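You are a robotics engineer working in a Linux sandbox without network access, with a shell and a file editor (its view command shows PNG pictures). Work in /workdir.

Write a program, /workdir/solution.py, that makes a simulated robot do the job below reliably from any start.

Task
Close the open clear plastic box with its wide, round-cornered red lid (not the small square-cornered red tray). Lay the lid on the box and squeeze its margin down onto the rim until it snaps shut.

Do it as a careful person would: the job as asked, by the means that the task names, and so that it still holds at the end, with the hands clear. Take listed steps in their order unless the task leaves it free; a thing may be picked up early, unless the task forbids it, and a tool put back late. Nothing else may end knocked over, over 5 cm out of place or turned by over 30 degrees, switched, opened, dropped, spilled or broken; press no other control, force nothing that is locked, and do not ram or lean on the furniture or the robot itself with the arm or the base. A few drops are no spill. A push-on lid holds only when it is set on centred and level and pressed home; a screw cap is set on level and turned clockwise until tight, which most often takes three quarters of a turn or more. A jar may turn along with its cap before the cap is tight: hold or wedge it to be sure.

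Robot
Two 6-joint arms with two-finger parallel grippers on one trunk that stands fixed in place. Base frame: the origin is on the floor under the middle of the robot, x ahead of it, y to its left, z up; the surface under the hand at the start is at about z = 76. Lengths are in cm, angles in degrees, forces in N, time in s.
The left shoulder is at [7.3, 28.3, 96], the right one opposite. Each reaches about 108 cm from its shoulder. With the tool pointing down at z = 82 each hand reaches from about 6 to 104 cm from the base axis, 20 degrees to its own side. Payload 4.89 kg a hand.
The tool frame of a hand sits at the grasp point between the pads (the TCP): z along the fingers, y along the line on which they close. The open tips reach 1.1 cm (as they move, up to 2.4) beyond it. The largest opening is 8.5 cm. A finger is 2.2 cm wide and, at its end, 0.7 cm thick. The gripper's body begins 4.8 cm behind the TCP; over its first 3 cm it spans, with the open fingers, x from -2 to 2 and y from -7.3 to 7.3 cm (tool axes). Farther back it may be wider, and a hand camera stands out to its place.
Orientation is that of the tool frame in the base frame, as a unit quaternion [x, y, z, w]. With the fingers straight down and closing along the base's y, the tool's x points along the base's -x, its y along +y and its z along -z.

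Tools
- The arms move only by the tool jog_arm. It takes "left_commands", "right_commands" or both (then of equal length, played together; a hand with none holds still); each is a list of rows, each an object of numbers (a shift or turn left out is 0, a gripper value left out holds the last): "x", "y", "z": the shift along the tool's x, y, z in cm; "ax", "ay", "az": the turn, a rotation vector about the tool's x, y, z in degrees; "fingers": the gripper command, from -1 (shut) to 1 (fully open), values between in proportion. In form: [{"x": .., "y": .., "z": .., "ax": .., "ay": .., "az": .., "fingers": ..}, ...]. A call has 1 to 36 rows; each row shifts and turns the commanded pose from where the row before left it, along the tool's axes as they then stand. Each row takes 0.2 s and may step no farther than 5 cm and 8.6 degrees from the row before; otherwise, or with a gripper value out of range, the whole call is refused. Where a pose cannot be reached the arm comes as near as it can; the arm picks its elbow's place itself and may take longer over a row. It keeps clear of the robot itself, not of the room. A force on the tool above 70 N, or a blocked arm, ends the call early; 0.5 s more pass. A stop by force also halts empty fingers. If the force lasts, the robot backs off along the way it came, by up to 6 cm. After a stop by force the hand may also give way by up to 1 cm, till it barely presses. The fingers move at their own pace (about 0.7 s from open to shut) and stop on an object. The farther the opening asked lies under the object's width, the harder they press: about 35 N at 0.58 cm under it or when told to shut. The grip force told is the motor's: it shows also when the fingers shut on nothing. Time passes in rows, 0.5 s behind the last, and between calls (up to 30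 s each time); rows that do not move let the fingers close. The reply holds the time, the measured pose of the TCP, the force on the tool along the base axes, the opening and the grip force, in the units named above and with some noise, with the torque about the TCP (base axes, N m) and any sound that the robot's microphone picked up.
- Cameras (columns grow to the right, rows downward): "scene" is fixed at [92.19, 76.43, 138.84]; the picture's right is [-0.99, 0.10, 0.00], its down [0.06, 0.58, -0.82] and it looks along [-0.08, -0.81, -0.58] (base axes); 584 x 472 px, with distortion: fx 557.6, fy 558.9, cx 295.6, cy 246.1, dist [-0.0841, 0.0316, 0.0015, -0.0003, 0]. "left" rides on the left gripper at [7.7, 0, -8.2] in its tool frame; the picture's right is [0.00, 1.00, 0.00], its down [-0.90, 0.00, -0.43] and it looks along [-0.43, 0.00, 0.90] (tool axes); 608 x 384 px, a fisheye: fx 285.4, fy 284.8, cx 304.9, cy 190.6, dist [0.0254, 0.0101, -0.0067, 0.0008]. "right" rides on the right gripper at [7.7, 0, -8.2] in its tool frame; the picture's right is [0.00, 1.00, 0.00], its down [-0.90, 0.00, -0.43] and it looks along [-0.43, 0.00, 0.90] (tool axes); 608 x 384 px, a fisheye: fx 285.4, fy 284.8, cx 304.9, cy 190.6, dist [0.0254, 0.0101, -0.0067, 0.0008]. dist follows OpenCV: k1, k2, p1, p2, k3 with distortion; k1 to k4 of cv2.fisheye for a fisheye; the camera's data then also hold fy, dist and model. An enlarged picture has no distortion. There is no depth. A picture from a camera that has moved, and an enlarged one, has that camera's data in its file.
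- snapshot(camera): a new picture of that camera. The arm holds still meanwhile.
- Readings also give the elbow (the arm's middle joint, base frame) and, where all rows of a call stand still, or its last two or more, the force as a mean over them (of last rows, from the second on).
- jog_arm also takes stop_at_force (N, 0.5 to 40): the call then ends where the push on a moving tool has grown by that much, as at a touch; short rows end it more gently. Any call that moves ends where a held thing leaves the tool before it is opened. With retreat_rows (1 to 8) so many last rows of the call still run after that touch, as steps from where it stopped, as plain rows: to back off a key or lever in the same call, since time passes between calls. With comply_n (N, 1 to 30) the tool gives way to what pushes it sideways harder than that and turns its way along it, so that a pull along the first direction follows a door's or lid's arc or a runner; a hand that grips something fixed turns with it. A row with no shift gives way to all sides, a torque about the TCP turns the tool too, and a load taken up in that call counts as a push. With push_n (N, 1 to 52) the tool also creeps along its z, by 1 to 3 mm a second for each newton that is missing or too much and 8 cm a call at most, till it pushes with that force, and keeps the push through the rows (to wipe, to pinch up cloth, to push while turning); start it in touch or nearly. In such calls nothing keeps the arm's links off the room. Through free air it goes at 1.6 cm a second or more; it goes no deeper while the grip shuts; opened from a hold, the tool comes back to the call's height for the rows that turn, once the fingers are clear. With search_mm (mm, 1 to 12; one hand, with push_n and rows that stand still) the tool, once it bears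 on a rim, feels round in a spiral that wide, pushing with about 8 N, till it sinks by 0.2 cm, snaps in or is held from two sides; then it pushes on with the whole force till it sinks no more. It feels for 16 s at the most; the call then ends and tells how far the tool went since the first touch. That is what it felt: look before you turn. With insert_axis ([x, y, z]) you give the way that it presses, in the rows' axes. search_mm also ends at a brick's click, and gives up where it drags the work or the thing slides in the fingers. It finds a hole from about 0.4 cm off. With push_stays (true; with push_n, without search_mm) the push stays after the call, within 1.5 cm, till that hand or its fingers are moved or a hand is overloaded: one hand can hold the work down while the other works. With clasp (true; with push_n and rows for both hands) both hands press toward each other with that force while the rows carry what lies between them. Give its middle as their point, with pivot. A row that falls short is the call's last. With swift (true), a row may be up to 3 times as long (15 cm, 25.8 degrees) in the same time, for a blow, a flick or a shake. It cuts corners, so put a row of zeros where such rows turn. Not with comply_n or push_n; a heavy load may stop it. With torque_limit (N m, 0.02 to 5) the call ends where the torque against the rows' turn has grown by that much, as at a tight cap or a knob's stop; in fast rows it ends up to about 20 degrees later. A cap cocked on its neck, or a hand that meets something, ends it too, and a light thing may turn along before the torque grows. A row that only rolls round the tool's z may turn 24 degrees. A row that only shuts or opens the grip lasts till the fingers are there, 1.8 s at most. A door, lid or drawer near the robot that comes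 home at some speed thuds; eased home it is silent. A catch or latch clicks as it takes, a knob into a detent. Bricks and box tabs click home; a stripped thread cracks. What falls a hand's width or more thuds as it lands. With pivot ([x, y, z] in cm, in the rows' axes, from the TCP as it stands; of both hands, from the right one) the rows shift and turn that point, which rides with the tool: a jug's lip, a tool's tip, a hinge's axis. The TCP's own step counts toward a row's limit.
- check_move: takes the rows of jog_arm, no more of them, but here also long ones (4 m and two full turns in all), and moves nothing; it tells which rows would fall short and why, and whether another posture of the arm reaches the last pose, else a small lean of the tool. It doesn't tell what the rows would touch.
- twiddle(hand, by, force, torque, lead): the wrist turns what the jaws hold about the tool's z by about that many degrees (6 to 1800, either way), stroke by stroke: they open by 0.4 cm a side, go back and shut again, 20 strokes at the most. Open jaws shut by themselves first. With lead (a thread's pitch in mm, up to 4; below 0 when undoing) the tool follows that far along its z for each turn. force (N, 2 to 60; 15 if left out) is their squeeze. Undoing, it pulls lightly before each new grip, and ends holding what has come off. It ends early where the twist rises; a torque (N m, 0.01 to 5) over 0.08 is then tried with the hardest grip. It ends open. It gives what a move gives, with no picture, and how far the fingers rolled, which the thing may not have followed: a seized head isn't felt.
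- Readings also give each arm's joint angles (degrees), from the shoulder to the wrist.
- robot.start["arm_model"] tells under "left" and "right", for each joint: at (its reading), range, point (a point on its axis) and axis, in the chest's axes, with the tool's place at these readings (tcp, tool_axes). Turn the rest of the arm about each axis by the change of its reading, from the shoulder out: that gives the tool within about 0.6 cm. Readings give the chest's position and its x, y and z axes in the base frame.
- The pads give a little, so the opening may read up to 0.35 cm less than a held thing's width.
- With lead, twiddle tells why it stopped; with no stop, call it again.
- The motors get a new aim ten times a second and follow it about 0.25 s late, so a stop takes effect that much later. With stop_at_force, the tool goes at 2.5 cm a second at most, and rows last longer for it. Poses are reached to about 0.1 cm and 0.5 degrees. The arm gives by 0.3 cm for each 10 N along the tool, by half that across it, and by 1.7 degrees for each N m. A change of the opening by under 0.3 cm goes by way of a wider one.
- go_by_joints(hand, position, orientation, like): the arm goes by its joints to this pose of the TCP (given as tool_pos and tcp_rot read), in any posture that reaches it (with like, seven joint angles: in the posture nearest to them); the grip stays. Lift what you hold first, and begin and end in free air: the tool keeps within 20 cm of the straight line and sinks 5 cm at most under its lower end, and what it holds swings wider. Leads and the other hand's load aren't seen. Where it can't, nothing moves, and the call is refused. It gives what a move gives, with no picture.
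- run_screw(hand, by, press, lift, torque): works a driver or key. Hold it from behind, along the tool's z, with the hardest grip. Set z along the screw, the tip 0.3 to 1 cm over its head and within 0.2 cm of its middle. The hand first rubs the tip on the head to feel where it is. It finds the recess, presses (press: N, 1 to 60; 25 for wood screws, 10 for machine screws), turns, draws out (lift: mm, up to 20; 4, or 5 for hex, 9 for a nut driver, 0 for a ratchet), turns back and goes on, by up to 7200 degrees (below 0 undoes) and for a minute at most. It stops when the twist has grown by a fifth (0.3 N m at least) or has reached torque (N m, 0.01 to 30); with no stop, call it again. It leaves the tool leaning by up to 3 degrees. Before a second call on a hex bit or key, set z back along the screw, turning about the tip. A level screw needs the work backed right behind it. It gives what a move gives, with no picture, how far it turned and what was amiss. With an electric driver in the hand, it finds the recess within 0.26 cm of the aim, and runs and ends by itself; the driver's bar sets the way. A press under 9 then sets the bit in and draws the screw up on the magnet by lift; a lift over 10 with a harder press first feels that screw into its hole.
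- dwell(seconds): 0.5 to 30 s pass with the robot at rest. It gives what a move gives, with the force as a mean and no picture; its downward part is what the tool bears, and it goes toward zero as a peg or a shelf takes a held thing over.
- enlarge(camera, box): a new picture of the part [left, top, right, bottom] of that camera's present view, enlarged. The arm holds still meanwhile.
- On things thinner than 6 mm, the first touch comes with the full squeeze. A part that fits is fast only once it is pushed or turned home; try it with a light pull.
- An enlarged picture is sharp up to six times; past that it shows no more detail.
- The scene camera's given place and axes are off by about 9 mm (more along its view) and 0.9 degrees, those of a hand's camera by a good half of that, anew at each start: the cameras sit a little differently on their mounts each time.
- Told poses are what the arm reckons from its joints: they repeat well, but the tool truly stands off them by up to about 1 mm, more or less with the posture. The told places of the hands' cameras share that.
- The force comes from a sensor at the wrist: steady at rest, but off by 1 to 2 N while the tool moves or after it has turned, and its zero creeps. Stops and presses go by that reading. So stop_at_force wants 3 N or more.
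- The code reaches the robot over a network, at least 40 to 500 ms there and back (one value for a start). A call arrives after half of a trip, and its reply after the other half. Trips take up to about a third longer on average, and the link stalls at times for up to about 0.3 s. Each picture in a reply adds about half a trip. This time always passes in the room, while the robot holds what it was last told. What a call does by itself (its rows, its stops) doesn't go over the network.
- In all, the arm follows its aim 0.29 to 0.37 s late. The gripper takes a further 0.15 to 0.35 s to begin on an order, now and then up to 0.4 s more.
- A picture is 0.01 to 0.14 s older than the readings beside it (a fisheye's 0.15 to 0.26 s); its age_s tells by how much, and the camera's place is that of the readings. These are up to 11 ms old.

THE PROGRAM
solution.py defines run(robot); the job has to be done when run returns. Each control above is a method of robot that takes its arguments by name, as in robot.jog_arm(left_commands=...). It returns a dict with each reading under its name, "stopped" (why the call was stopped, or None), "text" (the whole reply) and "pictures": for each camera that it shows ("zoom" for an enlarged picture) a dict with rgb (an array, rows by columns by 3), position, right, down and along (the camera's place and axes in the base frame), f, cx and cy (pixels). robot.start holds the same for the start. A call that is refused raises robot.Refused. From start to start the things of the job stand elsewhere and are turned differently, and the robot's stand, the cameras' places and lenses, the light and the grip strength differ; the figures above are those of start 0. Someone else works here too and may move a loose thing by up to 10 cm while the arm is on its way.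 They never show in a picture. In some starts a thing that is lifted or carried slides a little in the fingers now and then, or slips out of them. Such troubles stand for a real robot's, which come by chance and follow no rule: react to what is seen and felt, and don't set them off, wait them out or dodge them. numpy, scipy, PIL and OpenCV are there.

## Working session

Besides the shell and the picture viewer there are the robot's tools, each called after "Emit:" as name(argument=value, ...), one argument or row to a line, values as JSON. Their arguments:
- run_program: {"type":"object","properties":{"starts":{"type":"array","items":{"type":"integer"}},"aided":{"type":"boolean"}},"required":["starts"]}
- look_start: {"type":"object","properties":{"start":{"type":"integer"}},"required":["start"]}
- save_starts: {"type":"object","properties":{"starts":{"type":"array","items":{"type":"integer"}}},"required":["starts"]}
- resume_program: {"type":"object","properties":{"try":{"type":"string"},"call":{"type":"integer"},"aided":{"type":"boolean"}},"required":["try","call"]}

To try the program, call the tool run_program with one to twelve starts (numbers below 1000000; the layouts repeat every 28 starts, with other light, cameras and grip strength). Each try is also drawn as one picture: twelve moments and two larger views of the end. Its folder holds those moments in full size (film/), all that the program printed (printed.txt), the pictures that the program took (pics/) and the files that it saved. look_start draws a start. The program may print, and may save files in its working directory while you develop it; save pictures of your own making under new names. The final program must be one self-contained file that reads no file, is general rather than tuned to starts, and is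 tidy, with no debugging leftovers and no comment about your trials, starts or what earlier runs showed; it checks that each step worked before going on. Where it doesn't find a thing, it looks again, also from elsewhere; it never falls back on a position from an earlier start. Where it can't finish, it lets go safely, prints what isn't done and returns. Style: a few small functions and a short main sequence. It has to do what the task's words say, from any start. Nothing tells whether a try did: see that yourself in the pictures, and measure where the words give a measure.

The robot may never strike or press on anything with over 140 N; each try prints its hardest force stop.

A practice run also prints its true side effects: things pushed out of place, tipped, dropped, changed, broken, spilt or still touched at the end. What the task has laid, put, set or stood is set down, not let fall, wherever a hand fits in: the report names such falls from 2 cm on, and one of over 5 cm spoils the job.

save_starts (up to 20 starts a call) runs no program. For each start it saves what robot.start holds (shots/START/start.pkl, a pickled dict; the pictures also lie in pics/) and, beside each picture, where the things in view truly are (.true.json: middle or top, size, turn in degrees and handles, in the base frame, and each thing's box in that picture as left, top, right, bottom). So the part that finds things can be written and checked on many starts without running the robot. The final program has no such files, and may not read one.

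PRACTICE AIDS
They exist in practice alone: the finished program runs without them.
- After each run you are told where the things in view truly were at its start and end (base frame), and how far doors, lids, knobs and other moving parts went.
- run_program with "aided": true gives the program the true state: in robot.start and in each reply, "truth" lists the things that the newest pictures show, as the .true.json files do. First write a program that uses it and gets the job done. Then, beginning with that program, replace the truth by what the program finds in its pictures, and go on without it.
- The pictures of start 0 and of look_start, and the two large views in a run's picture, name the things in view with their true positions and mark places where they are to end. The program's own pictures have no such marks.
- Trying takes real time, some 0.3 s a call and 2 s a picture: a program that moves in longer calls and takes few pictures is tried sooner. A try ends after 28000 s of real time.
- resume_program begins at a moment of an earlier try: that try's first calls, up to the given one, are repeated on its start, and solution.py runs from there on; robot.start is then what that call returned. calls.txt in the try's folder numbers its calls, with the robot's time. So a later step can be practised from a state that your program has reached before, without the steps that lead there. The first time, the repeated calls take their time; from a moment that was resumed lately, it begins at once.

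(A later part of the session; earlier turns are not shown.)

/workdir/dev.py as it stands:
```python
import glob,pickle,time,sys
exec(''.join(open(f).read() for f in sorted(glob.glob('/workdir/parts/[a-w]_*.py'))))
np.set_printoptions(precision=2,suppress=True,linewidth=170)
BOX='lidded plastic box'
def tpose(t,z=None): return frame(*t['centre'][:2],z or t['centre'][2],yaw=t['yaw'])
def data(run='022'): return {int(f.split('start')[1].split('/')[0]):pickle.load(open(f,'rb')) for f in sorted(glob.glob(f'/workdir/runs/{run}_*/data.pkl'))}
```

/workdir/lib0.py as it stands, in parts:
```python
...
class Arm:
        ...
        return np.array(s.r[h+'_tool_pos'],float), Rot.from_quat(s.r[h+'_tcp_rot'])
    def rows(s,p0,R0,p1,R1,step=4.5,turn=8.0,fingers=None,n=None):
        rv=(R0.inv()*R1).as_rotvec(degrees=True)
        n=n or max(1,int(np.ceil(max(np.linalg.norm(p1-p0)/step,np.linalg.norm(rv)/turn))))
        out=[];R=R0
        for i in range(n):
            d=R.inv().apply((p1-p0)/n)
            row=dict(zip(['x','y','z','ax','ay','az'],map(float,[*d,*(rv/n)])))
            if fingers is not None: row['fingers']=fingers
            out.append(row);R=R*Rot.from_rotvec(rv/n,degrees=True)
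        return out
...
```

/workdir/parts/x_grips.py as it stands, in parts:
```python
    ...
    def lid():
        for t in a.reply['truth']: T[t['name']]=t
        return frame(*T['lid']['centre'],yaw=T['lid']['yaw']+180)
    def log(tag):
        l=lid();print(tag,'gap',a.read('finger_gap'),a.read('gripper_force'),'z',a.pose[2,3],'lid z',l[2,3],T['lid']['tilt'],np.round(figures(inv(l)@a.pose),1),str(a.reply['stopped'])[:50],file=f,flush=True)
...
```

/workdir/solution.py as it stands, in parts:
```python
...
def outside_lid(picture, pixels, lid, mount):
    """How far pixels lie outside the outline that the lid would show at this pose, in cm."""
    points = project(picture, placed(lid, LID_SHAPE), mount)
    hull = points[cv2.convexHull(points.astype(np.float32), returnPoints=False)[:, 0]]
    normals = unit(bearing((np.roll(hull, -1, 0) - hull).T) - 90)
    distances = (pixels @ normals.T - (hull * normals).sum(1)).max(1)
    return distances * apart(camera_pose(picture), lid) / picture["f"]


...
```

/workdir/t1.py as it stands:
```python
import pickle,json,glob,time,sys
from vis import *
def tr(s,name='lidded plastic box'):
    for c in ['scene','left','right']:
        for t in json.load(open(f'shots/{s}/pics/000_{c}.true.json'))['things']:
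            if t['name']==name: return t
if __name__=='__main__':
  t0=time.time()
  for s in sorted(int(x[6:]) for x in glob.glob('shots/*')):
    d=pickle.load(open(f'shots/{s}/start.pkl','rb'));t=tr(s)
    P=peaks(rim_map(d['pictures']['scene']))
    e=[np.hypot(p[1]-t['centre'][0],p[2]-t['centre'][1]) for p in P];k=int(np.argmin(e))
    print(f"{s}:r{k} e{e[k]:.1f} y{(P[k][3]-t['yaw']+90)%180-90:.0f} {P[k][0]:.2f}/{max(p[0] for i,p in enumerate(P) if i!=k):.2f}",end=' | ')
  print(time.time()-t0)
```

```bash
cd /workdir && mkdir -p old && cp -r parts old/parts_ctx2 && rm parts/d_lid.py parts/e_box.py && cat > parts/a_geom.py <<'E'
"""Close the clear plastic box with its red lid. Lengths are in cm, angles in degrees, forces in N.

The lid is wider than the jaws, so it is pinched by its raised margin. It is laid on the box a little short,
nudged forward until it drops round the rim, and squeezed down on both margins until it snaps.
"""
from itertools import product

import cv2
import numpy as np
from scipy.ndimage import gaussian_filter, map_coordinates
from scipy.optimize import least_squares, minimize
from scipy.spatial.transform import Rotation

DESK = 76.0
RIM_Z = DESK + 5.9                      # middle of the bead round the box's mouth
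LYING_Z = DESK + 1.85                   # middle of the lid as it stands on its tabs on the desk
SEATED_Z = DESK + 6.1                   # middle of the lid as it sits round the rim
RECESS = 0.45                           # floor of the lid's recess, above the lid's middle
STRETCH = 80.0                          # upper arm and forearm, short of straight
FLIP = np.diag([-1.0, 1, -1, 1])        # hand frame (z up the fingers, x ahead) <-> tool frame
CAMERA = np.array([-7.7, 0, 8.2])       # in the hand frame
inv = np.linalg.inv


class Failed(Exception):
    """A step didn't work."""


# ---------------------------------------------------------------- geometry

def frame(x=0.0, y=0.0, z=0.0, lean_x=0.0, lean_y=0.0, yaw=0.0):
    """A 4 x 4 pose: turned by yaw about z, then leant about a level axis."""
    pose = np.eye(4)
    lean = Rotation.from_rotvec([lean_x, lean_y, 0], degrees=True)
    pose[:3, :3] = (lean * Rotation.from_euler("z", yaw, degrees=True)).as_matrix()
    pose[:3, 3] = x, y, z
    return pose


def figures(pose):
    """The six arguments of frame() that give this pose."""
    x, y, z, w = Rotation.from_matrix(pose[:3, :3]).as_quat()
    lean = Rotation.from_quat([x, y, z, w]) * Rotation.from_quat([0, 0, -z, w])
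    return np.r_[pose[:3, 3], lean.as_rotvec(degrees=True)[:2], wrap(2 * bearing((w, z)))]


def wrap(angle):
    return (angle + 180) % 360 - 180


def bearing(vector):
    return np.degrees(np.arctan2(vector[1], vector[0]))


def unit(angle):
    return np.array([np.cos(np.radians(angle)), np.sin(np.radians(angle))]).T


def tilt(pose):
    return np.degrees(np.arccos(min(pose[2, 2], 1)))


def apart(a, b):
    return np.linalg.norm(a[:3, 3] - b[:3, 3])


def raised(pose, height):
    return frame(z=height) @ pose


def placed(pose, points):
    return points @ pose[:3, :3].T + pose[:3, 3]


def ring(length, width, radius, z, count):
    """Evenly spaced points on a rectangle with round corners, and their outward bearings."""
    angles = np.concatenate([np.linspace(a, a + 90, 16) for a in (0, 90, 180, 270)])
    corners = np.repeat([[1, 1], [-1, 1], [-1, -1], [1, -1]], 16, 0) * (np.array([length, width]) / 2 - radius)
    line = np.vstack([[length / 2, 0], corners + radius * unit(angles), [length / 2, 0]])
    way = np.r_[0, np.cumsum(np.linalg.norm(np.diff(line, axis=0), axis=1))]
    x, y, out = (np.interp(np.arange(count) * way[-1] / count, way, v) for v in (*line.T, np.r_[0, angles, 360]))
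    return np.c_[x, y, np.full(count, z)], out


RIM, RIM_OUT = ring(15.75, 8.55, 2.3, 0, 240)
LID_FACE = np.vstack([ring(16.5 - 2 * inset, 9.5 - 2 * inset, 1.5, 0, 60)[0] for inset in (0.3, 1, 3)])
LID_SHAPE = np.vstack([ring(16.78 - 2 * inset, 9.74 - 2 * inset, 2.95 - inset, z, 90)[0]
                       for inset, z in ((0, -0.88), (0, 0.38), (0.15, 0.72), (0.5, 0.85))])

E
cat > parts/b_arm.py <<'E'

# ---------------------------------------------------------------- the arms

class Arm:
    def __init__(self, robot, name):
        self.robot, self.name, self.reply = robot, name, robot.start
        self.base = np.add(robot.start["chest position"], robot.start["arm_model"][name]["point"][0])
        self.mount = np.zeros(3)        # how far its camera sits off the told place
        self.other = None

    def read(self, what):
        return np.array(self.reply[f"{self.name}_{what}"], float)

    @property
    def pose(self):
        tool = frame(*self.read("tool_pos"))
        tool[:3, :3] = Rotation.from_quat(self.read("tcp_rot")).as_matrix()
        return tool @ FLIP

    def outward(self, pose):
        return bearing(pose[:3, 3] - self.base)

    def roll(self, pose):
        """About how far the wrist is rolled from its middle at this pose."""
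        return wrap(figures(pose)[5] - self.outward(pose))

    def reaches(self, pose):
        wrist = placed(pose, np.array([0, 0, 24.2])) - self.base
        lean = bearing((pose[2, 2], -pose[:2, 2] @ unit(self.outward(pose))))
        level = np.sqrt(max(wrist[:2] @ wrist[:2] - 13.3 ** 2, 0))
        return np.linalg.norm([level, wrist[2]] - 10 * unit(lean)) < STRETCH - 1 and abs(self.roll(pose)) < 150

    def between(self, start, end, shares, held=np.eye(4)):
        """Hand poses on the straight way of what it holds, without rolling the wrist past its stop."""
        first, change = figures(start @ held), figures(end @ held) - figures(start @ held)
        swing = self.outward(end) + self.roll(end) - self.outward(start) - self.roll(start)
        change[5] = swing + wrap(change[5] - swing)
        return [frame(*(first + share * change)) @ inv(held) for share in shares(change)]

    def rows(self, start, end, step, held):
        """Rows that take what is held along a straight way, without rolling the wrist past its stop."""
        a, b = figures(start @ held), figures(end @ held)
        swing = self.outward(end) + self.roll(end) - self.outward(start) - self.roll(start)
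        b[5] = a[5] + swing + wrap(b[5] - a[5] - swing)
        count = int(max(np.linalg.norm((b - a)[:3]) / step, np.linalg.norm((b - a)[3:]) / 7.5)) + 1
        way = [frame(*values) @ inv(held) @ FLIP for values in np.linspace(a, b, count + 1)]
        steps = [inv(p) @ q for p, q in zip(way, way[1:])]
        return [dict(zip(("x", "y", "z", "ax", "ay", "az"),
                         np.r_[s[:3, 3], Rotation.from_matrix(s[:3, :3]).as_rotvec(degrees=True)].tolist()))
                for s in steps]

    def jog(self, rows, **options):
        for first in range(0, len(rows), 36):
            self.reply = self.robot.jog_arm(**{f"{self.name}_commands": rows[first:first + 36]}, **options)
            if self.reply["stopped"]:
                break
        return self.reply["stopped"]

    def move(self, *poses, step=4.5, held=np.eye(4)):
        way = [self.pose, *poses]
        stopped = self.jog([row for a, b in zip(way, way[1:]) for row in self.rows(a, b, step, held)])
        if stopped or apart(self.pose, poses[-1]) > 1:
            raise Failed(stopped or f"the {self.name} hand fell short")

    def feel(self, pose, force):
        """Creep toward the pose; tell whether something met the hand with that force."""
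        return bool(self.jog(self.rows(self.pose, pose, 0.15, np.eye(4)), stop_at_force=force))

    def fingers(self, gap):
        self.jog([{"fingers": gap / 4.25 - 1}, {}])
        return self.read("finger_gap")

    def travel(self, *poses):
        """Draw the hand up clear of the work, then go through the poses."""
        self.move(self.pose @ frame(z=max(DESK + 15 - self.pose[2, 3], 0) / self.pose[2, 2]), *poses)

    def park(self):
        rest = frame(*(self.base + [42, 0, 12]))
        if apart(self.pose, rest) > 1:
            self.travel(rest)

    def go(self, *poses):
        self.other.park()
        self.travel(*poses)

    def aim(self, thing, roll, distance):
        """Point the hand's camera at the thing, as upright as the reach allows."""
        out = self.outward(thing)
        poses = [frame(*thing[:3, 3], *(lean * unit(out - 90)), out + roll) @ frame(2.8, 0, distance)
                 for lean in range(0, 60, 4)]
        self.go(next(filter(self.reaches, poses), poses[-1]))

    def glance(self, thing):
        self.aim(thing, np.clip(self.roll(self.pose), -80, 80), 26)
        return self.robot.snapshot(camera=self.name)["pictures"][self.name]

    def close_views(self, thing):
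        pictures = []
        for roll in (-80, 0, 80) if self.roll(self.pose) < 0 else (80, 0, -80):
            self.aim(thing, roll, 20)
            pictures.append(self.robot.enlarge(camera=self.name, box=[185, 0, 425, 235])["pictures"]["zoom"])
        return pictures

E
python3 - <<'E'
import re
s=open('/workdir/parts/b_arm.py').read()
a=s.index('    def between');b=s.index('    def rows')
open('/workdir/parts/b_arm.py','w').write(s[:a]+s[b:])
E
cat > parts/c_cam.py <<'E'

# ---------------------------------------------------------------- pictures

def camera_pose(picture):
    pose = frame(*picture["position"])
    pose[:3, :3] = np.array([picture["right"], picture["down"], picture["along"]]).T
    return pose


def project(picture, points, mount):
    """Pixels at which points show; mount corrects the camera's told place."""
    local = placed(inv(camera_pose(picture)), points) - mount
    flat = local[..., :2] / np.maximum(local[..., 2:], 1e-3)
    radius = np.maximum(np.linalg.norm(flat, axis=-1, keepdims=True), 1e-9)
    if picture.get("model") == "fisheye":
        angle = np.arctan(radius)
        flat = flat / radius * angle * np.polyval([*picture["dist"][::-1], 1], angle ** 2)
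    elif "dist" in picture:
        flat = flat * np.polyval([*picture["dist"][1::-1], 1], np.minimum(radius ** 2, 1))
    return flat * [picture["f"], picture.get("fy", picture["f"])] + [picture["cx"], picture["cy"]]


class Square:
    """A level square round a place, in cells, onto which pictures are mapped."""

    def __init__(self, place, half, cell, mount=np.zeros(3)):
        self.corner, self.size, self.cell, self.mount = place[:3, 3] - [half, half, 0], 2 * half, cell, mount

    def view(self, picture):
        steps = np.arange(0, self.size, self.cell)
        grid = np.stack(np.meshgrid(steps, steps, 0), -1)[:, :, 0] + self.corner
        smooth = cv2.GaussianBlur(picture["rgb"].astype(np.float32), (0, 0), 0.6)
        return cv2.remap(smooth, project(picture, grid, self.mount).astype(np.float32), None, cv2.INTER_LINEAR)

    def matches(self, field, points, weights):
        """Poses at which the weighted points gather most of a complex field, best first, with their scores."""
        reach = int(9.5 / self.cell)

        def cells(x, y, yaw):
            return placed(frame(x, y, yaw=yaw), points).T[1::-1] / self.cell

        def scores(yaw):
            pattern = np.zeros((2 * reach + 1,) * 2, complex)
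            np.add.at(pattern, tuple(cells(0, 0, yaw).round().astype(int) + reach), weights(yaw))
            layers = (np.dstack([a.real, a.imag]).astype(np.float32) for a in (field, pattern))
            return cv2.matchTemplate(*layers, cv2.TM_CCORR)

        def misfit(values):
            return -np.mean(map_coordinates(field, cells(*values), order=1) / weights(values[2])).real

        maps = [scores(yaw) for yaw in range(0, 180, 3)]
        best, turn = np.max(maps, 0), 3 * np.argmax(maps, 0)
        for _ in range(3):
            column, row = cv2.minMaxLoc(best)[3]
            cv2.circle(best, (column, row), reach, -1, -1)
            first = np.array([(column + reach) * self.cell, (row + reach) * self.cell, turn[row, column]])
            simplex = first + np.eye(4, 3) * [self.cell, self.cell, 1]
            fit = minimize(misfit, first, method="Nelder-Mead", options={"initial_simplex": simplex, "xatol": 0.01})
            yield frame(*(self.corner + [*fit.x[:2], 0]), yaw=fit.x[2]), -fit.fun

E
cat > parts/d_lid.py <<'E'

# ---------------------------------------------------------------- seeing the lid

def red_outlines(image):
    red, green, blue = cv2.split(cv2.GaussianBlur(image.astype(np.float32), (0, 0), 0.8))
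    mask = (red - green > 0.25 * (red + green) + 3) & (abs(green - blue) < 0.45 * (red - green))
    return cv2.findContours(mask.astype(np.uint8), cv2.RETR_EXTERNAL, cv2.CHAIN_APPROX_NONE)[0]


def spot_lid(square, picture):
    """Places where a red patch is large enough to be the lid."""
    view = square.view(picture)
    red = cv2.drawContours(np.zeros(view.shape[:2]), red_outlines(view), -1, 1, -1)
    found = square.matches(gaussian_filter(red, 0.5 / square.cell), LID_FACE, lambda yaw: 1)
    return [pose for pose, score in found if score > 0.58]


def outside_lid(picture, pixels, lid, mount):
    """How far pixels lie outside the outline that the lid would show at this pose, in cm."""
    points = project(picture, placed(lid, LID_SHAPE), mount)
    hull = points[cv2.convexHull(points.astype(np.float32), returnPoints=False)[:, 0]]
    normals = unit(bearing((np.roll(hull, -1, 0) - hull).T) - 90)
    distances = (pixels @ normals.T - (hull * normals).sum(1)).max(1)
    return distances * apart(camera_pose(picture), lid) / picture["f"]


def edge_pixels(picture):
    """Points on the edge of the largest red patch, but for those on the picture's own edge."""
    pixels = max(red_outlines(picture["rgb"]), key=cv2.contourArea, default=np.zeros((0, 1, 2)))[::7, 0]
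    return pixels[((pixels > 2) & (pixels < np.subtract(picture["rgb"].shape[1::-1], 3))).all(1)]


def measure_lid(arm, rough):
    """The lid's pose from its outline in close views. At first sight it lies flat, which gauges the camera."""
    views = [(picture, edge_pixels(picture)) for picture in arm.close_views(rough)]
    if min(len(pixels) for _, pixels in views) < 50:
        return None

    def unpack(values):
        if arm.mount.any():
            return rough @ frame(*values), arm.mount
        return rough @ frame(*values[:2], LYING_Z - rough[2, 3], yaw=values[5]), values[2:5]

    def misfit(values):
        return np.concatenate([outside_lid(*view, *unpack(values)) for view in views])

    for lean in ((0, 0), (35, 0), (-35, 0), (0, 20), (0, -20)) if arm.mount.any() else [(0, 0)]:
        values = np.r_[0, 0, 0, lean, 0]
        for slack in (0.5, 0.15, 0.05):
            values = least_squares(misfit, values, loss="cauchy", f_scale=slack, x_scale="jac", ftol=1e-4).x
        if np.mean(abs(misfit(values)) < 0.08) > 0.5:
            lid, arm.mount = unpack(values)
            return lid
    return None

E
cat > parts/e_box.py <<'E'

# ---------------------------------------------------------------- seeing the box

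def ridges(view, cell):
    """Thin bright lines clear of opaque things, as complex numbers whose angle is twice the normal's."""
    view, width = np.log(view + 20), max(0.17 / cell, 1)
    xx, xy, yy, x, y = (gaussian_filter(view.mean(2), width, order, truncate=6)
                        for order in ((0, 2), (1, 1), (2, 0), (0, 1), (1, 0)))
    patch = np.ones((int(0.75 / cell) * 2 + 1,) * 2)
    calm = cv2.morphologyEx(cv2.morphologyEx(view, cv2.MORPH_OPEN, patch), cv2.MORPH_GRADIENT, patch).max(2) < 0.3
    line = yy - xx - 2j * xy
    height = np.maximum(np.minimum(-xx - yy, abs(line)) - 0.3 * np.hypot(x, y) / width, 0)
    noise = np.median(np.r_[abs(line[view[..., 0] > 3]), 1])
    return calm * line / (abs(line) + 1e-9) * height / (height + noise + 1e-9)


def rims(square, pictures):
    field = np.mean([ridges(square.view(picture), square.cell) for picture in pictures], 0)
    return square.matches(field, RIM, lambda yaw: np.exp(2j * np.radians(RIM_OUT + yaw)))


def spot_box(square, picture):
    """Places where a faint bright ring may be the box's rim."""
    return [pose for pose, score in rims(square, [picture]) if score > 0.12]


def measure_box(arm, rough):
    """The rim's pose, if close views from several sides agree on it."""
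    box, score = next(rims(Square(rough, 14, 0.1, arm.mount), arm.close_views(rough)))
    return box if score > 0.25 else None

E
cat > t9.py <<'E'
from dev import *
D=data()
class A:
    def __init__(s): s.mount=np.zeros(3)
    def close_views(s,r): return s.v
def err(P,t,z):
    e=figures(inv(tpose(t,z))@P);e[5]=(e[5]+90)%180-90;return e
for s,d in D.items():
    T=d[3][3];a=A();t0=time.time()
    sc=[p for tag,c,p,_ in d if c=='scene'][0]
    F=spot_lid(Square(frame(70,0,LYING_Z),70,.5),sc)
    a.v=[p for tag,c,p,_ in d if tag=='lid'];t1=time.time()
    L=measure_lid(a,raised(F[0],2));t2=time.time();L2=measure_lid(a,raised(F[0],4))
    print(s,len(F),err(F[0],T['lid'],77.85)[[0,1,5]],err(L,T['lid'],77.85)[[0,1,5]],a.mount,err(L2,T['lid'],77.85),f'{t1-t0:.1f} {t2-t1:.1f}')
    v=[p for tag,c,p,_ in d if tag==BOX];T=d[-1][3]
    R=list(rims(Square(tpose(T[BOX],RIM_Z),22,.1,a.mount),v))
    print('     box',err(R[0][0],T[BOX],RIM_Z)[[0,1,5]],np.array([r[1] for r in R]))
E
python3 t9.py
```

```text
1 2 [ 1.95 -0.13  0.55] [0.02 0.12 0.13] [-0.27 -0.36  0.03] [ 0.02  0.12  0.04 -0.61  0.44  0.31] 0.8 0.1
     box [-0.07  0.08  0.17] [0.51 0.22 0.14]
11 3 [1.88 0.57 0.13] [-0.21 -0.01  0.02] [-0.3   0.    0.72] [-0.21 -0.01 -0.01  0.13 -0.1  -0.  ] 0.7 0.1
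     box [0.22 0.14 0.04] [0.4  0.16 0.13]
14 2 [-1.45 -0.57  0.35] [-0.06 -0.06 -0.08] [-0.28 -0.16  0.4 ] [-0.06 -0.06  0.07 -1.26 -0.45 -0.19] 0.7 0.1
     box [-0.06 -0.09 -0.3 ] [0.5  0.11 0.1 ]
15 2 [-1.46  0.26  1.78] [-0.02  0.09 -0.22] [ 0.38 -0.62  0.22] [-0.02  0.09 -0.05  0.85 -0.44 -0.29] 0.7 0.1
     box [-0.    0.02 -1.12] [0.27 0.12 0.11]
26 1 [ 0.5  -0.    0.49] [0.13 0.17 0.33] [-0.11 -0.1   0.98] [ 0.13  0.16  0.01 -0.19 -0.01  0.32] 0.8 0.1
     box [ 0.17 -0.13 -0.45] [0.45 0.2  0.15]
3 3 [-0.96  0.27 -0.79] [ 0.19 -0.02 -0.44] [-0.21 -0.25  0.21] [ 0.2  -0.03  0.04 -0.77  0.79 -0.13] 0.7 0.2
     box [-0.19  0.06  0.18] [0.61 0.18 0.16]
39 3 [2.34 2.98 6.88] [-0.08  0.13 -0.1 ] [-0.29  0.49 -0.8 ] [-0.08  0.14  0.05 -1.27 -0.05 -0.14] 0.8 0.1
     box [ 0.05 -0.07 -0.78] [0.5  0.14 0.11]
49 3 [-1.69 -2.12  2.87] [-0.06  0.23  0.37] [ 0.09 -0.59 -0.09] [-0.05  0.23 -0.01  0.1   0.49  0.53] 0.7 0.1
     box [0.08 0.13 0.41] [0.39 0.17 0.11]
7 2 [0.21 0.82 0.09] [ 0.04  0.1  -0.11] [ 0.41 -0.    1.43] [ 0.04  0.1   0.05 -1.07 -0.06 -0.15] 0.9 0.2
     box [ 0.09 -0.01  0.35] [0.46 0.12 0.12]
9 2 [-0.55 -0.41  2.15] [-0.09  0.07  0.18] [ 0.17 -0.07 -0.56] [-0.09  0.07 -0.    0.06 -0.26  0.1 ] 0.8 0.1
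     box [ 0.18  0.16 -0.55] [0.24 0.12 0.07]
```

```bash
cd /workdir && cat > t10.py <<'E'
from dev import *
from t1 import tr
D=data();ims=[]
for s,d in D.items():
    sc=[p for tag,c,p,_ in d if c=='scene'][0]
    sq=Square(frame(70,0,LYING_Z),70,.5);view=sq.view(sc)
    red = cv2.drawContours(np.zeros(view.shape[:2]), red_outlines(view), -1, 1, -1)
    print(s,[(p[:2,3].round().tolist(),round(float(v),2)) for p,v in sq.matches(gaussian_filter(red,1),LID_FACE,lambda y:1)])
    ims.append(np.vstack([view[...,::-1],np.dstack([red*255]*3)]))
cv2.imwrite('my/m.png',np.hstack([ims[i] for i in(1,5,6,7)]))
E
python3 t10.py
```

```text
1 [([83.0, -13.0], 0.97), ([116.0, -7.0], 0.5), ([83.0, -13.0], 0.97)]
11 [([80.0, -10.0], 0.96), ([80.0, -10.0], 0.96), ([80.0, -10.0], 0.96)]
14 [([86.0, -3.0], 0.95), ([114.0, 3.0], 0.49), ([86.0, -3.0], 0.95)]
15 [([83.0, -7.0], 0.96), ([111.0, -2.0], 0.47), ([83.0, -7.0], 0.96)]
26 [([78.0, -34.0], 0.95), ([94.0, -3.0], 0.47), ([94.0, -11.0], 0.46)]
3 [([86.0, -11.0], 0.93), ([86.0, -11.0], 0.93), ([86.0, -11.0], 0.93)]
39 [([82.0, -12.0], 0.99), ([112.0, -4.0], 0.59), ([82.0, -12.0], 0.99)]
49 [([81.0, -12.0], 0.99), ([81.0, -12.0], 0.99), ([81.0, -12.0], 0.99)]
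7 [([82.0, -9.0], 0.95), ([114.0, -3.0], 0.5), ([82.0, -9.0], 0.95)]
9 [([81.0, -14.0], 0.95), ([113.0, -9.0], 0.5), ([81.0, -14.0], 0.95)][ WARN:0@8.854] global loadsave.cpp:1063 imwrite_ Unsupported depth image for selected encoder is fallbacked to CV_8U.
```

View /workdir/my/m.png

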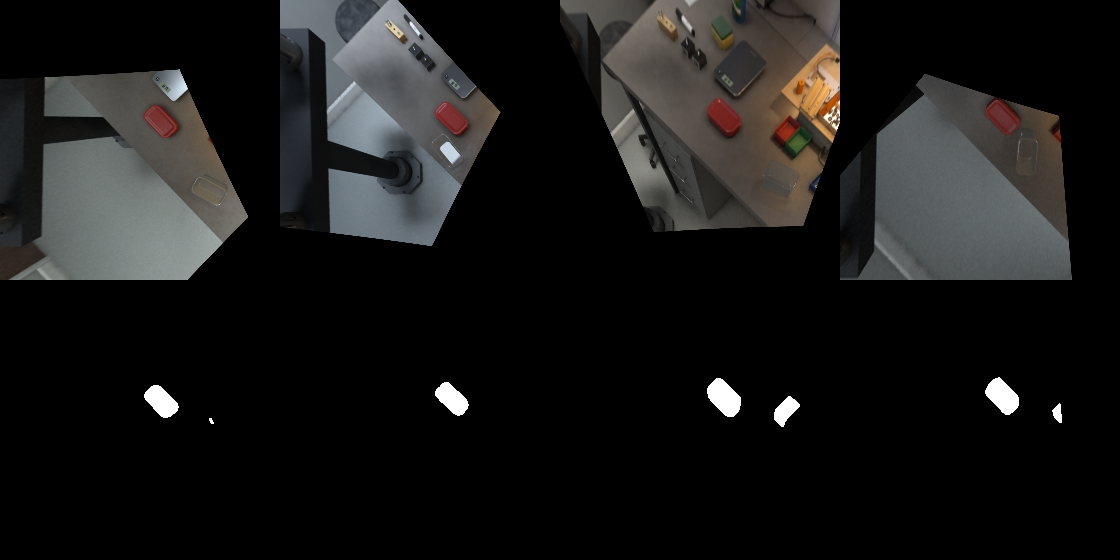

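```bash
cd /workdir && python3 - <<'E'
s=open('parts/d_lid.py').read()
s=s.replace('''    found = square.matches(gaussian_filter(red, 0.5 / square.cell), LID_FACE, lambda yaw: 1)
    return [pose for pose, score in found if score > 0.58]
''','''    lid, score = next(square.matches(gaussian_filter(red, 0.5 / square.cell), LID_FACE, lambda yaw: 1))
    return [lid] if score > 0.55 else []
''').replace('"""Places where a red patch is large enough to be the lid."""','"""The place of the largest red patch, if it is large enough to be the lid."""')
open('parts/d_lid.py','w').write(s)
s=open('parts/e_box.py').read()
s=s.replace('score > 0.25','score > 0.22')
open('parts/e_box.py','w').write(s)
E
cat > parts/f_find.py <<'E'

# ---------------------------------------------------------------- finding things

def overview(robot, spot, height):
    return spot(Square(frame(70, 0, height), 70, 0.25), robot.snapshot(camera="scene")["pictures"]["scene"])


def places_to_look(robot, spot, height, last_seen):
    yield from last_seen
    yield from overview(robot, spot, height)
    yield from (frame(*(radius * unit(angle)), height) for radius in (95, 70) for angle in (0, 18, -18))


def find(arm, name, spot, measure, height, last_seen):
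    for place in places_to_look(arm.robot, spot, height, last_seen):
        for rough in spot(Square(place, 26, 0.16, arm.mount), arm.glance(place)):
            pose = measure(arm, rough)
            if pose is not None:
                return pose
    raise Missing(f"the {name} can't be found")


def find_lid(arm, *last_seen):
    return find(arm, "lid", spot_lid, measure_lid, LYING_Z, last_seen)


def find_box(arm, *last_seen):
    """Where the lid has to sit on the box, with x pointing away from the arm."""
    seat = raised(find(arm, "box", spot_box, measure_box, RIM_Z, last_seen), SEATED_Z - RIM_Z)
    return seat if abs(arm.roll(seat)) < 90 else seat @ frame(yaw=180)

E
python3 - <<'E'
s=open('/workdir/parts/a_geom.py').read()
s=s.replace('''    """A step didn't work."""
''','''    """A step didn't work and may be tried again."""


class Missing(Exception):
    """The job can't be finished."""
''')
open('/workdir/parts/a_geom.py','w').write(s)
E
cat > parts/g_work.py <<'E'

# ---------------------------------------------------------------- handling the lid

LEANS = range(0, 49, 3)


def fingertips(x, y, z, yaw, lean, length=2.35):
    """A hand leant back about its closing axis, with the lowest edge of its fingertips at x, y, z."""
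    return frame(x, y, z, yaw=yaw) @ frame(lean_y=-lean) @ frame(1.1, 0, length)


def clear(hand, seat):
    """Whether the hand's camera keeps off the box and off low things on the desk."""
    camera = placed(inv(seat) @ hand, CAMERA)
    return camera[2] > -0.5 and (abs(camera) > [12, 8.5, 3.5]).any()


def choose(arm, options, seat):
    """Of (penalty, hand poses), the option that one of the arms reaches with the most upright hand."""
    for _, poses in sorted(options, key=lambda option: option[0] + max(map(tilt, option[1]))):
        for worker in (arm, arm.other):
            if all(clear(pose, seat) and worker.reaches(pose) for pose in poses):
                return worker, *poses
    raise Failed("no hand reaches that far")


def pinch(arm, hand, lid):
    """Feel for the floor of the recess with one finger, and shut on the margin."""
    arm.fingers(3)
    above, below = (frame(*(height * lid[:3, 2])) @ hand for height in (0.9, -0.9))
    arm.go(above @ frame(z=12), above)
    if not arm.feel(below, 4):
        raise Failed("the fingers didn't meet the lid")
    arm.move(raised(arm.pose, 0.05))
    if not 0.9 < arm.fingers(0) < 1.5:
        raise Failed("the fingers missed the lid's margin")


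def set_down(arm):
    """Lower what the hand holds until it rests on something, and let go."""
    if arm.read("gripper_force") > 10 and arm.read("finger_gap") > 0.3:
        arm.feel(raised(arm.pose, DESK + 3 - arm.pose[2, 3]), 3.5)
    arm.fingers(3)


def carry(arm, lid, goal, seat):
    """Take the lid to the goal, low over the desk and rising only beside the box."""
    sides = ((0, 4.3, 0), (0, -4.3, 0), (7.8, 0, 90), (-7.8, 0, 90))
    grips = [(1.5 * abs(x), fingertips(x, y, RECESS, yaw + flip, lean) @ frame(-0.6 * (lean < 10)))
             for (x, y, yaw), flip, lean in product(sides, (0, 180), LEANS)]
    arm, start, end = choose(arm, [(penalty + arm_swing(arm, lid @ grip, goal @ frame(yaw=flip) @ grip), (lid @ grip, goal @ frame(yaw=flip) @ grip))
                                   for (penalty, grip), flip in product(grips, (0, 180))], seat)
    held = inv(start) @ lid
    try:
        pinch(arm, start, lid)
        way = [start, *arm.way(start, end, 3.5, held), end]
        heights = [SEATED_Z + 3.6 if apart(hand @ held, seat) < 21 else LYING_Z + 3.3 for hand in way]
        arm.move(*(raised(hand, z - (hand @ held)[2, 3]) for hand, z in zip(way, heights)), raised(end, 0.5), step=3.6, held=held)
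        if arm.read("finger_gap") < 0.9:
            raise Failed("the lid slipped out")
    finally:
        set_down(arm)


def arm_swing(arm, a, b):
    return abs(arm.roll(a) - arm.roll(b)) / 20


def nudge(arm, lid, seat):
    """Push the lid in with the shut fingers where it hangs farthest and lowest over the rim."""
    off = inv(seat) @ lid
    off = off if off[0, 0] > 0 else off @ frame(yaw=180)
    edges = [frame(x, y, yaw=yaw) for x, y, yaw in
             ((-8.5, 0, 0), (8.5, 0, 180), (-4, -4.9, 90), (4, -4.9, 90), (-4, 4.9, -90), (4, 4.9, -90))]
    edge = min(edges, key=lambda edge: (inv(edge) @ off @ edge)[0, 3] - 4 * (off @ edge)[2, 0])
    inward = (inv(edge) @ off @ edge)[0, 3]
    stroke = inward - 2.2, max(inward, -0.5) - 0.1
    arm, start, end = choose(arm, [(abs(yaw) / 20, [seat @ edge @ frame(x, 0, -0.7, yaw=yaw) @ frame(lean_y=-lean) @ frame(z=2.4)
                                        for x in stroke])
                                   for yaw, lean in [*product((0, 90, -90), LEANS), (180, 0)]], seat)
    arm.fingers(0)
    arm.go(start @ frame(z=12), start)
    arm.move(end, step=0.3)
    arm.move(start)


def squeeze(arm, lid, seat):
    """Press both long margins down at once with the open fingertips; tell whether the lid snapped."""
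    level = frame(*lid[:2, 3], SEATED_Z, yaw=figures(lid)[5])
    arm, hand = choose(arm, [(abs(skew) / 3 + 2 * abs(x), [level @ fingertips(x, 0, 0.85, flip + skew, lean, 1.35)])
                             for x, flip, skew, lean in product((0, 2, -2), (0, 180), (0, 15, -15, 27, -27), LEANS)], seat)
    arm.fingers(min(7.7 / abs(hand[:3, 1] @ level[:3, 1]), 8.5))
    arm.go(raised(hand, 0.7) @ frame(z=12), raised(hand, 0.7))
    arm.feel(raised(hand, -1.6), 20)
    return "snap" in arm.reply["text"]

E
cat > parts/h_main.py <<'E'

# ---------------------------------------------------------------- the job

def seated(lid):
    return abs(placed(lid, RIM)[:, 2] - SEATED_Z + 0.1).max() < 0.6


def nearly_on(lid, seat):
    off = abs(inv(seat) @ lid)
    return (off[:3, 3] < [2, 1.8, 1.6]).all() and off[0, 0] > 0.975


def close_box(arm, hints):
    lid = home = find_lid(arm)
    seat = find_box(arm, *hints)
    snapped, nudges = False, 0
    for attempt in range(30):
        try:
            if attempt:
                lid = find_lid(arm, lid)
            if seated(lid) and snapped:
                return
            if seated(lid):
                snapped = squeeze(arm, lid, seat)
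            elif lid[2, 3] < LYING_Z - 0.5:
                raise Missing("the lid lies upside down")
            elif nearly_on(lid, seat) and nudges < 4:
                nudges += 1
                nudge(arm, lid, seat)
            elif lid[2, 3] > SEATED_Z - 1.5:
                carry(arm, lid, home, seat)
                lid = home
            else:
                if attempt:
                    seat = find_box(arm, raised(seat, RIM_Z - SEATED_Z))
                nudges = 0
                carry(arm, lid, seat @ frame(-0.6, 0.15 * np.sign(arm.roll(seat)), 0.8, lean_y=-6.5), seat)
                lid = seat
        except Failed as failure:
            print("Looking again:", failure)
    raise Missing("the lid didn't snap shut")


def run(robot):
    left, right = Arm(robot, "left"), Arm(robot, "right")
    left.other, right.other = right, left
    try:
        left.park()
        right.park()
        hints = overview(robot, spot_box, RIM_Z)[:1]
        close_box(right if hints and hints[0][1, 3] < 0 else left, hints)
        print("The lid has snapped shut.")
    except (Failed, Missing, robot.Refused) as failure:
        print("The box is not closed:", failure)
    left.park()
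    right.park()
E
python3 - <<'E'
s=open('/workdir/parts/b_arm.py').read()
a=s.index('    def rows');b=s.index('    def jog')
s=s[:a]+'''    def way(self, start, end, step, held):
        """Hand poses that take what is held along a straight line, without rolling the wrist past its stop."""
        a, b = figures(start @ held), figures(end @ held)
        swing = self.outward(end) + self.roll(end) - self.outward(start) - self.roll(start)
        b[5] = a[5] + swing + wrap(b[5] - a[5] - swing)
        count = int(max(np.linalg.norm((b - a)[:3]) / step, np.linalg.norm((b - a)[3:]) / 7.5)) + 1
        return [frame(*values) @ inv(held) for values in np.linspace(a, b, count + 1)]

    def rows(self, start, end, step, held=np.eye(4)):
        way = self.way(start, end, step, held)
        steps = [FLIP @ inv(a) @ b @ FLIP for a, b in zip(way, way[1:])]
        return [dict(zip(("x", "y", "z", "ax", "ay", "az"),
                         np.r_[s[:3, 3], Rotation.from_matrix(s[:3, :3]).as_rotvec(degrees=True)].tolist()))
                for s in steps]

'''+s[b:]
s=s.replace("0.15, np.eye(4)), stop","0.15), stop")
open('/workdir/parts/b_arm.py','w').write(s)
E
cat > parts/x_log.py <<'E'


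# ---- development logging
_T={};_f=open('log.txt','w');BOX='lidded plastic box';_now=[0]
def _log(*a): print(f'{_now[0]:.0f}',*a,file=_f,flush=True)
def _fig(p):
    e=figures(p);e[5]=(e[5]+90)%180-90;return '['+' '.join(f'{v:.1f}' for v in e)+']'
def _tp(n): return frame(*_T[n]['centre'],yaw=_T[n]['yaw'])
def _state():
    if 'lid' not in _T or BOX not in _T: return ''
    e=figures(inv(_tp(BOX))@_tp('lid'));b=_T[BOX]
    return f"| rel {e[0]:.1f} {e[1]:.1f} {(e[5]+90)%180-90:.0f} z{_T['lid']['centre'][2]} t{_T['lid']['tilt']} box {b['centre'][0]} {b['centre'][1]} {b['yaw']:.0f} t{b['tilt']}"
class _Robot:
    def __init__(s,r): s.r=r;s.start=r.start;s.Refused=r.Refused;s.note(r.start)
    def note(s,x):
        _now[0]=x.get('time',_now[0])
        for t in x.get('truth',[]):
            if t['name']==BOX and BOX in _T and np.linalg.norm(np.subtract(t['centre'],_T[BOX]['centre']))>1.5: _log('BOXMOVE',_T[BOX]['centre'],t['centre'])
            _T[t['name']]=t
        for l in x.get('text','').splitlines():
            if l.startswith('heard'): _log(l)
        return x
    def __getattr__(s,n): return lambda **k:s.note(getattr(s.r,n)(**k))
def _wrap(name,show):
    fn=globals()[name]
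    def w(*a,**k):
        try: r=fn(*a,**k)
        except Exception as e: _log(name,'EXC',str(e)[:70],_state());raise
        _log(name,show(r,*a));return r
    globals()[name]=w
def _err(r,n): return 'None' if r is None else (_fig(r) if n not in _T else 'err '+_fig(inv(_tp(n))@r))
_wrap('measure_lid',lambda r,*a:_err(r,'lid'));_wrap('measure_box',lambda r,*a:_err(r,BOX))
_wrap('choose',lambda r,*a:r[0].name+' '+' '.join(f'tilt{tilt(p):.0f} roll{r[0].roll(p):.0f}' for p in r[1:])+' at '+str(np.round((inv(a[2])@r[-1]@frame(z=-2.4))[:2,3],1)))
_wrap('pinch',lambda r,arm,hand,lid:f"dz {arm.pose[2,3]-hand[2,3]:.2f} gap {arm.read('finger_gap')}")
for _n in('carry','nudge','squeeze'): _wrap(_n,lambda r,*a:f"{r or ''} {_state()}")
_run=run
def run(robot): _run(_Robot(robot));_log('end',_state())
E
cat > mk.sh <<'E'
cat parts/[a-w]_*.py $@ > solution.py && python3 -m py_compile solution.py && wc -l solution.py
E
sh mk.sh parts/x_log.py
```

```text
558 solution.py
```

Emit:
run_program(
  starts=[0,13,7],
  aided=true,
)

```text
start 0: the program ran to its end; ended at 157 s after 83 calls; force stops 0; side effects: none; picture: runs/033_start0/film.png
truly, at the start (base frame, cm): lidded plastic box middle [105.6, 22.9, 79.0], turned 138.0 degrees; lid middle [84.9, -11.3, 77.8], turned -135.0 degrees; brass hex nut middle [72.8, -40.3, 78.5], turned -133.0 degrees
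truly, at the end (base frame, cm): lidded plastic box middle [106.0, 22.6, 79.0], turned 138.0 degrees; thick hex bolt middle [54.9, -58.2, 78.2], turned -135.0 degrees; beech bolt stand middle [57.3, -55.9, 77.2], turned -135.0 degrees; M6 thread gauge middle [67.2, -45.9, 77.7], turned -136.0 degrees; brass hex nut middle [72.8, -40.3, 78.5], turned -133.0 degrees; marker pen middle [65.8, -58.7, 76.9], turned -127.0 degrees; M8 thread gauge middle [72.8, -40.3, 77.7], turned -133.0 degrees
truly, parts that move: flat digital scale tare button slides from 0 (shut) to 2 (open) mm: -0 at the start, -0 to -0 on the way, -0 at the end
Looking again: stopped in row 11 (left hand): the held thing left the tool; the commanded pose is now the measured one
The lid has snapped shut.

start 13: the program ran to its end; ended at 475 s after 316 calls; force stops 0; side effects: none; picture: runs/033_start13/film.png
truly, at the start (base frame, cm): lidded plastic box middle [100.3, 16.7, 79.0], turned 79.0 degrees; brass hex nut middle [69.3, -36.8, 78.5], turned -133.0 degrees; flat digital scale tare button middle [79.1, -28.9, 77.9], slid to -0.0 (shut 0.0, open 0.2); M8 thread gauge middle [69.3, -36.8, 77.7], turned -133.0 degrees; M6 thread gauge middle [63.6, -42.4, 77.7], turned -136.0 degrees; lid middle [81.3, -7.8, 77.8], turned -135.0 degrees; flat digital scale middle [89.1, -31.1, 76.9], turned -135.0 degrees; thin hex bolt middle [56.1, -50.0, 77.8], turned -135.0 degrees; bench sponge middle [80.6, -48.1, 77.6]; beech bolt stand middle [53.7, -52.3, 77.2], turned -135.0 degrees; marker pen middle [62.2, -55.1, 76.9], turned -127.0 degrees; glass cleaner bottle trigger middle [90.6, -55.3, 94.0], turned to -0.0 degrees (shut 0.0, open 20.0); thick hex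 bolt middle [51.4, -54.7, 78.2], turned -135.0 degrees; glass cleaner bottle middle [89.1, -58.0, 87.2], turned -120.0 degrees
truly, at the end (base frame, cm): lidded plastic box middle [102.5, 18.4, 79.0], turned 88.0 degrees; thin hex bolt middle [56.1, -50.0, 77.8], turned -135.0 degrees; thick hex bolt middle [51.4, -54.7, 78.2], turned -135.0 degrees; beech bolt stand middle [53.7, -52.3, 77.2], turned -135.0 degrees; M6 thread gauge middle [63.6, -42.4, 77.7], turned -136.0 degrees; marker pen middle [62.2, -55.1, 76.9], turned -127.0 degrees; M8 thread gauge middle [69.3, -36.8, 77.7], turned -133.0 degrees; bench sponge middle [80.6, -48.1, 77.6]
truly, parts that move: flat digital scale tare button slides from 0 (shut) to 2 (open) mm: -0 at the start, -0 to -0 on the way, -0 at the end; glass cleaner bottle trigger turns from 0 (shut) to 20 (open) degrees: -0 at the start, -0 to -0 on the way, -0 at the end
Looking again: stopped in row 13 (left hand): the held thing left the tool; the commanded pose is now the measured one
Looking again: the left hand fell short
Looking again: no hand reaches that far
Looking again: no hand reaches that far
Looking again: no hand reaches that far
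Looking again: no hand reaches that far
Looking again: no hand reaches that far
Looking again: no hand reaches that far
Looking again: no hand reaches that far
Looking again: no hand reaches that far
Looking again: no hand reaches that far
Looking again: no hand reaches that far
Looking again: no hand reaches that far
Looking again: no hand reaches that far
Looking again: no hand reaches that far
Looking again: no hand reaches that far
Looking again: no hand reaches that far
Looking again: no hand reaches that far
Looking again: no hand reaches that far
Looking again: no hand reaches that far
Looking again: no hand reaches that far
Looking again: no hand reaches that far
Looking again: no hand reaches that far
Looking again: no hand reaches that far
The box is not closed: the lid didn't snap shut

start 7: the program ran to its end; ended at 101 s after 49 calls; force stops 0; side effects: none; picture: runs/033_start7/film.png
truly, at the start (base frame, cm): lidded plastic box middle [102.7, 27.5, 79.0], turned -76.0 degrees; lid middle [81.3, -7.8, 77.8], turned -135.0 degrees; brass hex nut middle [69.3, -36.8, 78.5], turned -133.0 degrees; flat digital scale tare button middle [79.1, -28.9, 77.9], slid to -0.0 (shut 0.0, open 0.2); M8 thread gauge middle [69.3, -36.8, 77.7], turned -133.0 degrees
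truly, at the end (base frame, cm): lidded plastic box middle [102.4, 27.9, 79.0], turned -77.0 degrees; thick hex bolt middle [51.4, -54.7, 78.2], turned -135.0 degrees; beech bolt stand middle [53.7, -52.3, 77.2], turned -135.0 degrees; M6 thread gauge middle [63.6, -42.4, 77.7], turned -136.0 degrees; marker pen middle [62.2, -55.1, 76.9], turned -127.0 degrees; brass hex nut middle [69.3, -36.8, 78.5], turned -133.0 degrees; M8 thread gauge middle [69.3, -36.8, 77.7], turned -133.0 degrees; bench sponge middle [80.6, -48.1, 77.6]
truly, parts that move: flat digital scale tare button slides from 0 (shut) to 2 (open) mm: -0 at the start, -0 to -0 on the way, -0 at the end
Looking again: the left hand fell short
The lid has snapped shut.
```

```bash
cd /workdir && tail -n 40 runs/033*/log.txt
```

```text
==> runs/033_start0/log.txt <==
24 measure_lid err [0.0 -0.1 0.0 0.0 0.0 -0.1]
36 measure_box err [0.1 0.0 2.9 0.0 0.0 -0.1]
36 choose left tilt21 roll-16 tilt22 roll57 at [-8.4  0.9]
49 pinch dz 0.04 gap 1.19
54 carry EXC stopped in row 11 (left hand): the held thing left the tool; the comma | rel -6.1 33.8 -78 z77.8 t0 box 105.6 22.9 138 t0
66 measure_lid err [-0.0 -0.0 0.1 -1.6 0.4 -0.2]
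80 measure_box err [0.0 0.0 2.9 0.0 0.0 0.1]
80 choose left tilt16 roll-4 tilt19 roll57 at [-8.4  0.9]
92 pinch dz -0.01 gap 1.19
99 carry  | rel 0.6 0.3 0 z83.1 t10 box 105.7 22.9 138 t0
110 measure_lid err [-0.1 0.0 0.0 5.5 -7.2 0.8]
110 choose left tilt12 roll-35 tilt12 roll-34 at [-9.1 -0. ]
118 nudge  | rel -0.1 0.1 0 z82.1 t0 box 106.0 22.7 138 t0
130 measure_lid err [-0.1 0.0 0.1 -1.5 0.2 0.1]
130 choose left tilt36 roll-32 at [-0.1  0.1]
142 heard: snap
142 squeeze True | rel 0.0 0.0 0 z81.9 t0 box 106.0 22.6 138 t0
153 measure_lid err [-0.0 0.1 0.1 -0.7 0.2 0.0]
157 end | rel 0.0 0.0 0 z81.9 t0 box 106.0 22.6 138 t0

==> runs/033_start13/log.txt <==
350 measure_lid err [-0.0 0.0 -0.0 -1.1 -1.1 0.1]
350 choose EXC no hand reaches that far | rel 0.0 0.0 0 z82.1 t0 box 102.5 18.4 88 t0
350 squeeze EXC no hand reaches that far | rel 0.0 0.0 0 z82.1 t0 box 102.5 18.4 88 t0
360 measure_lid err [0.0 0.0 0.0 -1.5 -0.8 0.1]
360 choose EXC no hand reaches that far | rel 0.0 0.0 0 z82.1 t0 box 102.5 18.4 88 t0
360 squeeze EXC no hand reaches that far | rel 0.0 0.0 0 z82.1 t0 box 102.5 18.4 88 t0
370 measure_lid err [-0.0 0.1 -0.1 -0.5 -1.4 -0.1]
370 choose EXC no hand reaches that far | rel 0.0 0.0 0 z82.1 t0 box 102.5 18.4 88 t0
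370 squeeze EXC no hand reaches that far | rel 0.0 0.0 0 z82.1 t0 box 102.5 18.4 88 t0
380 measure_lid err [0.0 -0.0 0.0 -1.5 -1.0 -0.1]
380 choose EXC no hand reaches that far | rel 0.0 0.0 0 z82.1 t0 box 102.5 18.4 88 t0
380 squeeze EXC no hand reaches that far | rel 0.0 0.0 0 z82.1 t0 box 102.5 18.4 88 t0
390 measure_lid err [-0.0 0.1 -0.1 0.1 -1.2 0.2]
390 choose EXC no hand reaches that far | rel 0.0 0.0 0 z82.1 t0 box 102.5 18.4 88 t0
390 squeeze EXC no hand reaches that far | rel 0.0 0.0 0 z82.1 t0 box 102.5 18.4 88 t0
400 measure_lid err [0.0 0.0 -0.0 -1.0 -0.7 0.1]
400 choose EXC no hand reaches that far | rel 0.0 0.0 0 z82.1 t0 box 102.5 18.4 88 t0
400 squeeze EXC no hand reaches that far | rel 0.0 0.0 0 z82.1 t0 box 102.5 18.4 88 t0
411 measure_lid err [0.0 0.0 -0.1 -1.0 -0.6 0.4]
411 choose EXC no hand reaches that far | rel 0.0 0.0 0 z82.1 t0 box 102.5 18.4 88 t0
411 squeeze EXC no hand reaches that far | rel 0.0 0.0 0 z82.1 t0 box 102.5 18.4 88 t0
421 measure_lid err [0.0 0.0 0.1 -1.8 -0.5 0.3]
421 choose EXC no hand reaches that far | rel 0.0 0.0 0 z82.1 t0 box 102.5 18.4 88 t0
421 squeeze EXC no hand reaches that far | rel 0.0 0.0 0 z82.1 t0 box 102.5 18.4 88 t0
431 measure_lid err [-0.0 0.0 -0.0 -1.1 -0.8 0.3]
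431 choose EXC no hand reaches that far | rel 0.0 0.0 0 z82.1 t0 box 102.5 18.4 88 t0
431 squeeze EXC no hand reaches that far | rel 0.0 0.0 0 z82.1 t0 box 102.5 18.4 88 t0
441 measure_lid err [0.0 0.0 0.0 -1.2 -0.9 -0.0]
441 choose EXC no hand reaches that far | rel 0.0 0.0 0 z82.1 t0 box 102.5 18.4 88 t0
441 squeeze EXC no hand reaches that far | rel 0.0 0.0 0 z82.1 t0 box 102.5 18.4 88 t0
451 measure_lid err [-0.0 0.0 0.0 -1.5 -0.8 0.1]
451 choose EXC no hand reaches that far | rel 0.0 0.0 0 z82.1 t0 box 102.5 18.4 88 t0
451 squeeze EXC no hand reaches that far | rel 0.0 0.0 0 z82.1 t0 box 102.5 18.4 88 t0
461 measure_lid err [-0.0 0.1 -0.0 -0.5 -1.3 0.1]
461 choose EXC no hand reaches that far | rel 0.0 0.0 0 z82.1 t0 box 102.5 18.4 88 t0
461 squeeze EXC no hand reaches that far | rel 0.0 0.0 0 z82.1 t0 box 102.5 18.4 88 t0
471 measure_lid err [0.0 0.1 0.1 -0.2 -0.6 0.3]
471 choose EXC no hand reaches that far | rel 0.0 0.0 0 z82.1 t0 box 102.5 18.4 88 t0
471 squeeze EXC no hand reaches that far | rel 0.0 0.0 0 z82.1 t0 box 102.5 18.4 88 t0
475 end | rel 0.0 0.0 0 z82.1 t0 box 102.5 18.4 88 t0

==> runs/033_start7/log.txt <==
25 measure_lid err [0.0 0.1 0.0 0.0 0.0 -0.1]
40 measure_box err [0.2 -0.1 2.9 0.0 0.0 -0.3]
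40 choose left tilt15 roll-16 tilt16 roll18 at [-8.4  0.9]
53 pinch dz 0.09 gap 1.2
61 carry  | rel 0.0 0.0 0 z82.1 t0 box 102.7 27.5 -77 t0
74 measure_lid err [0.1 0.0 0.0 -1.9 -0.3 -0.5]
74 choose left tilt33 roll-42 at [1.2 0.8]
84 heard: snap
84 squeeze True | rel 0.0 0.0 0 z81.9 t0 box 102.7 27.5 -77 t0
98 measure_lid err [0.1 0.0 0.1 -1.8 -0.4 -0.0]
101 end | rel 0.0 0.0 0 z81.9 t0 box 102.4 27.9 -77 t0
```

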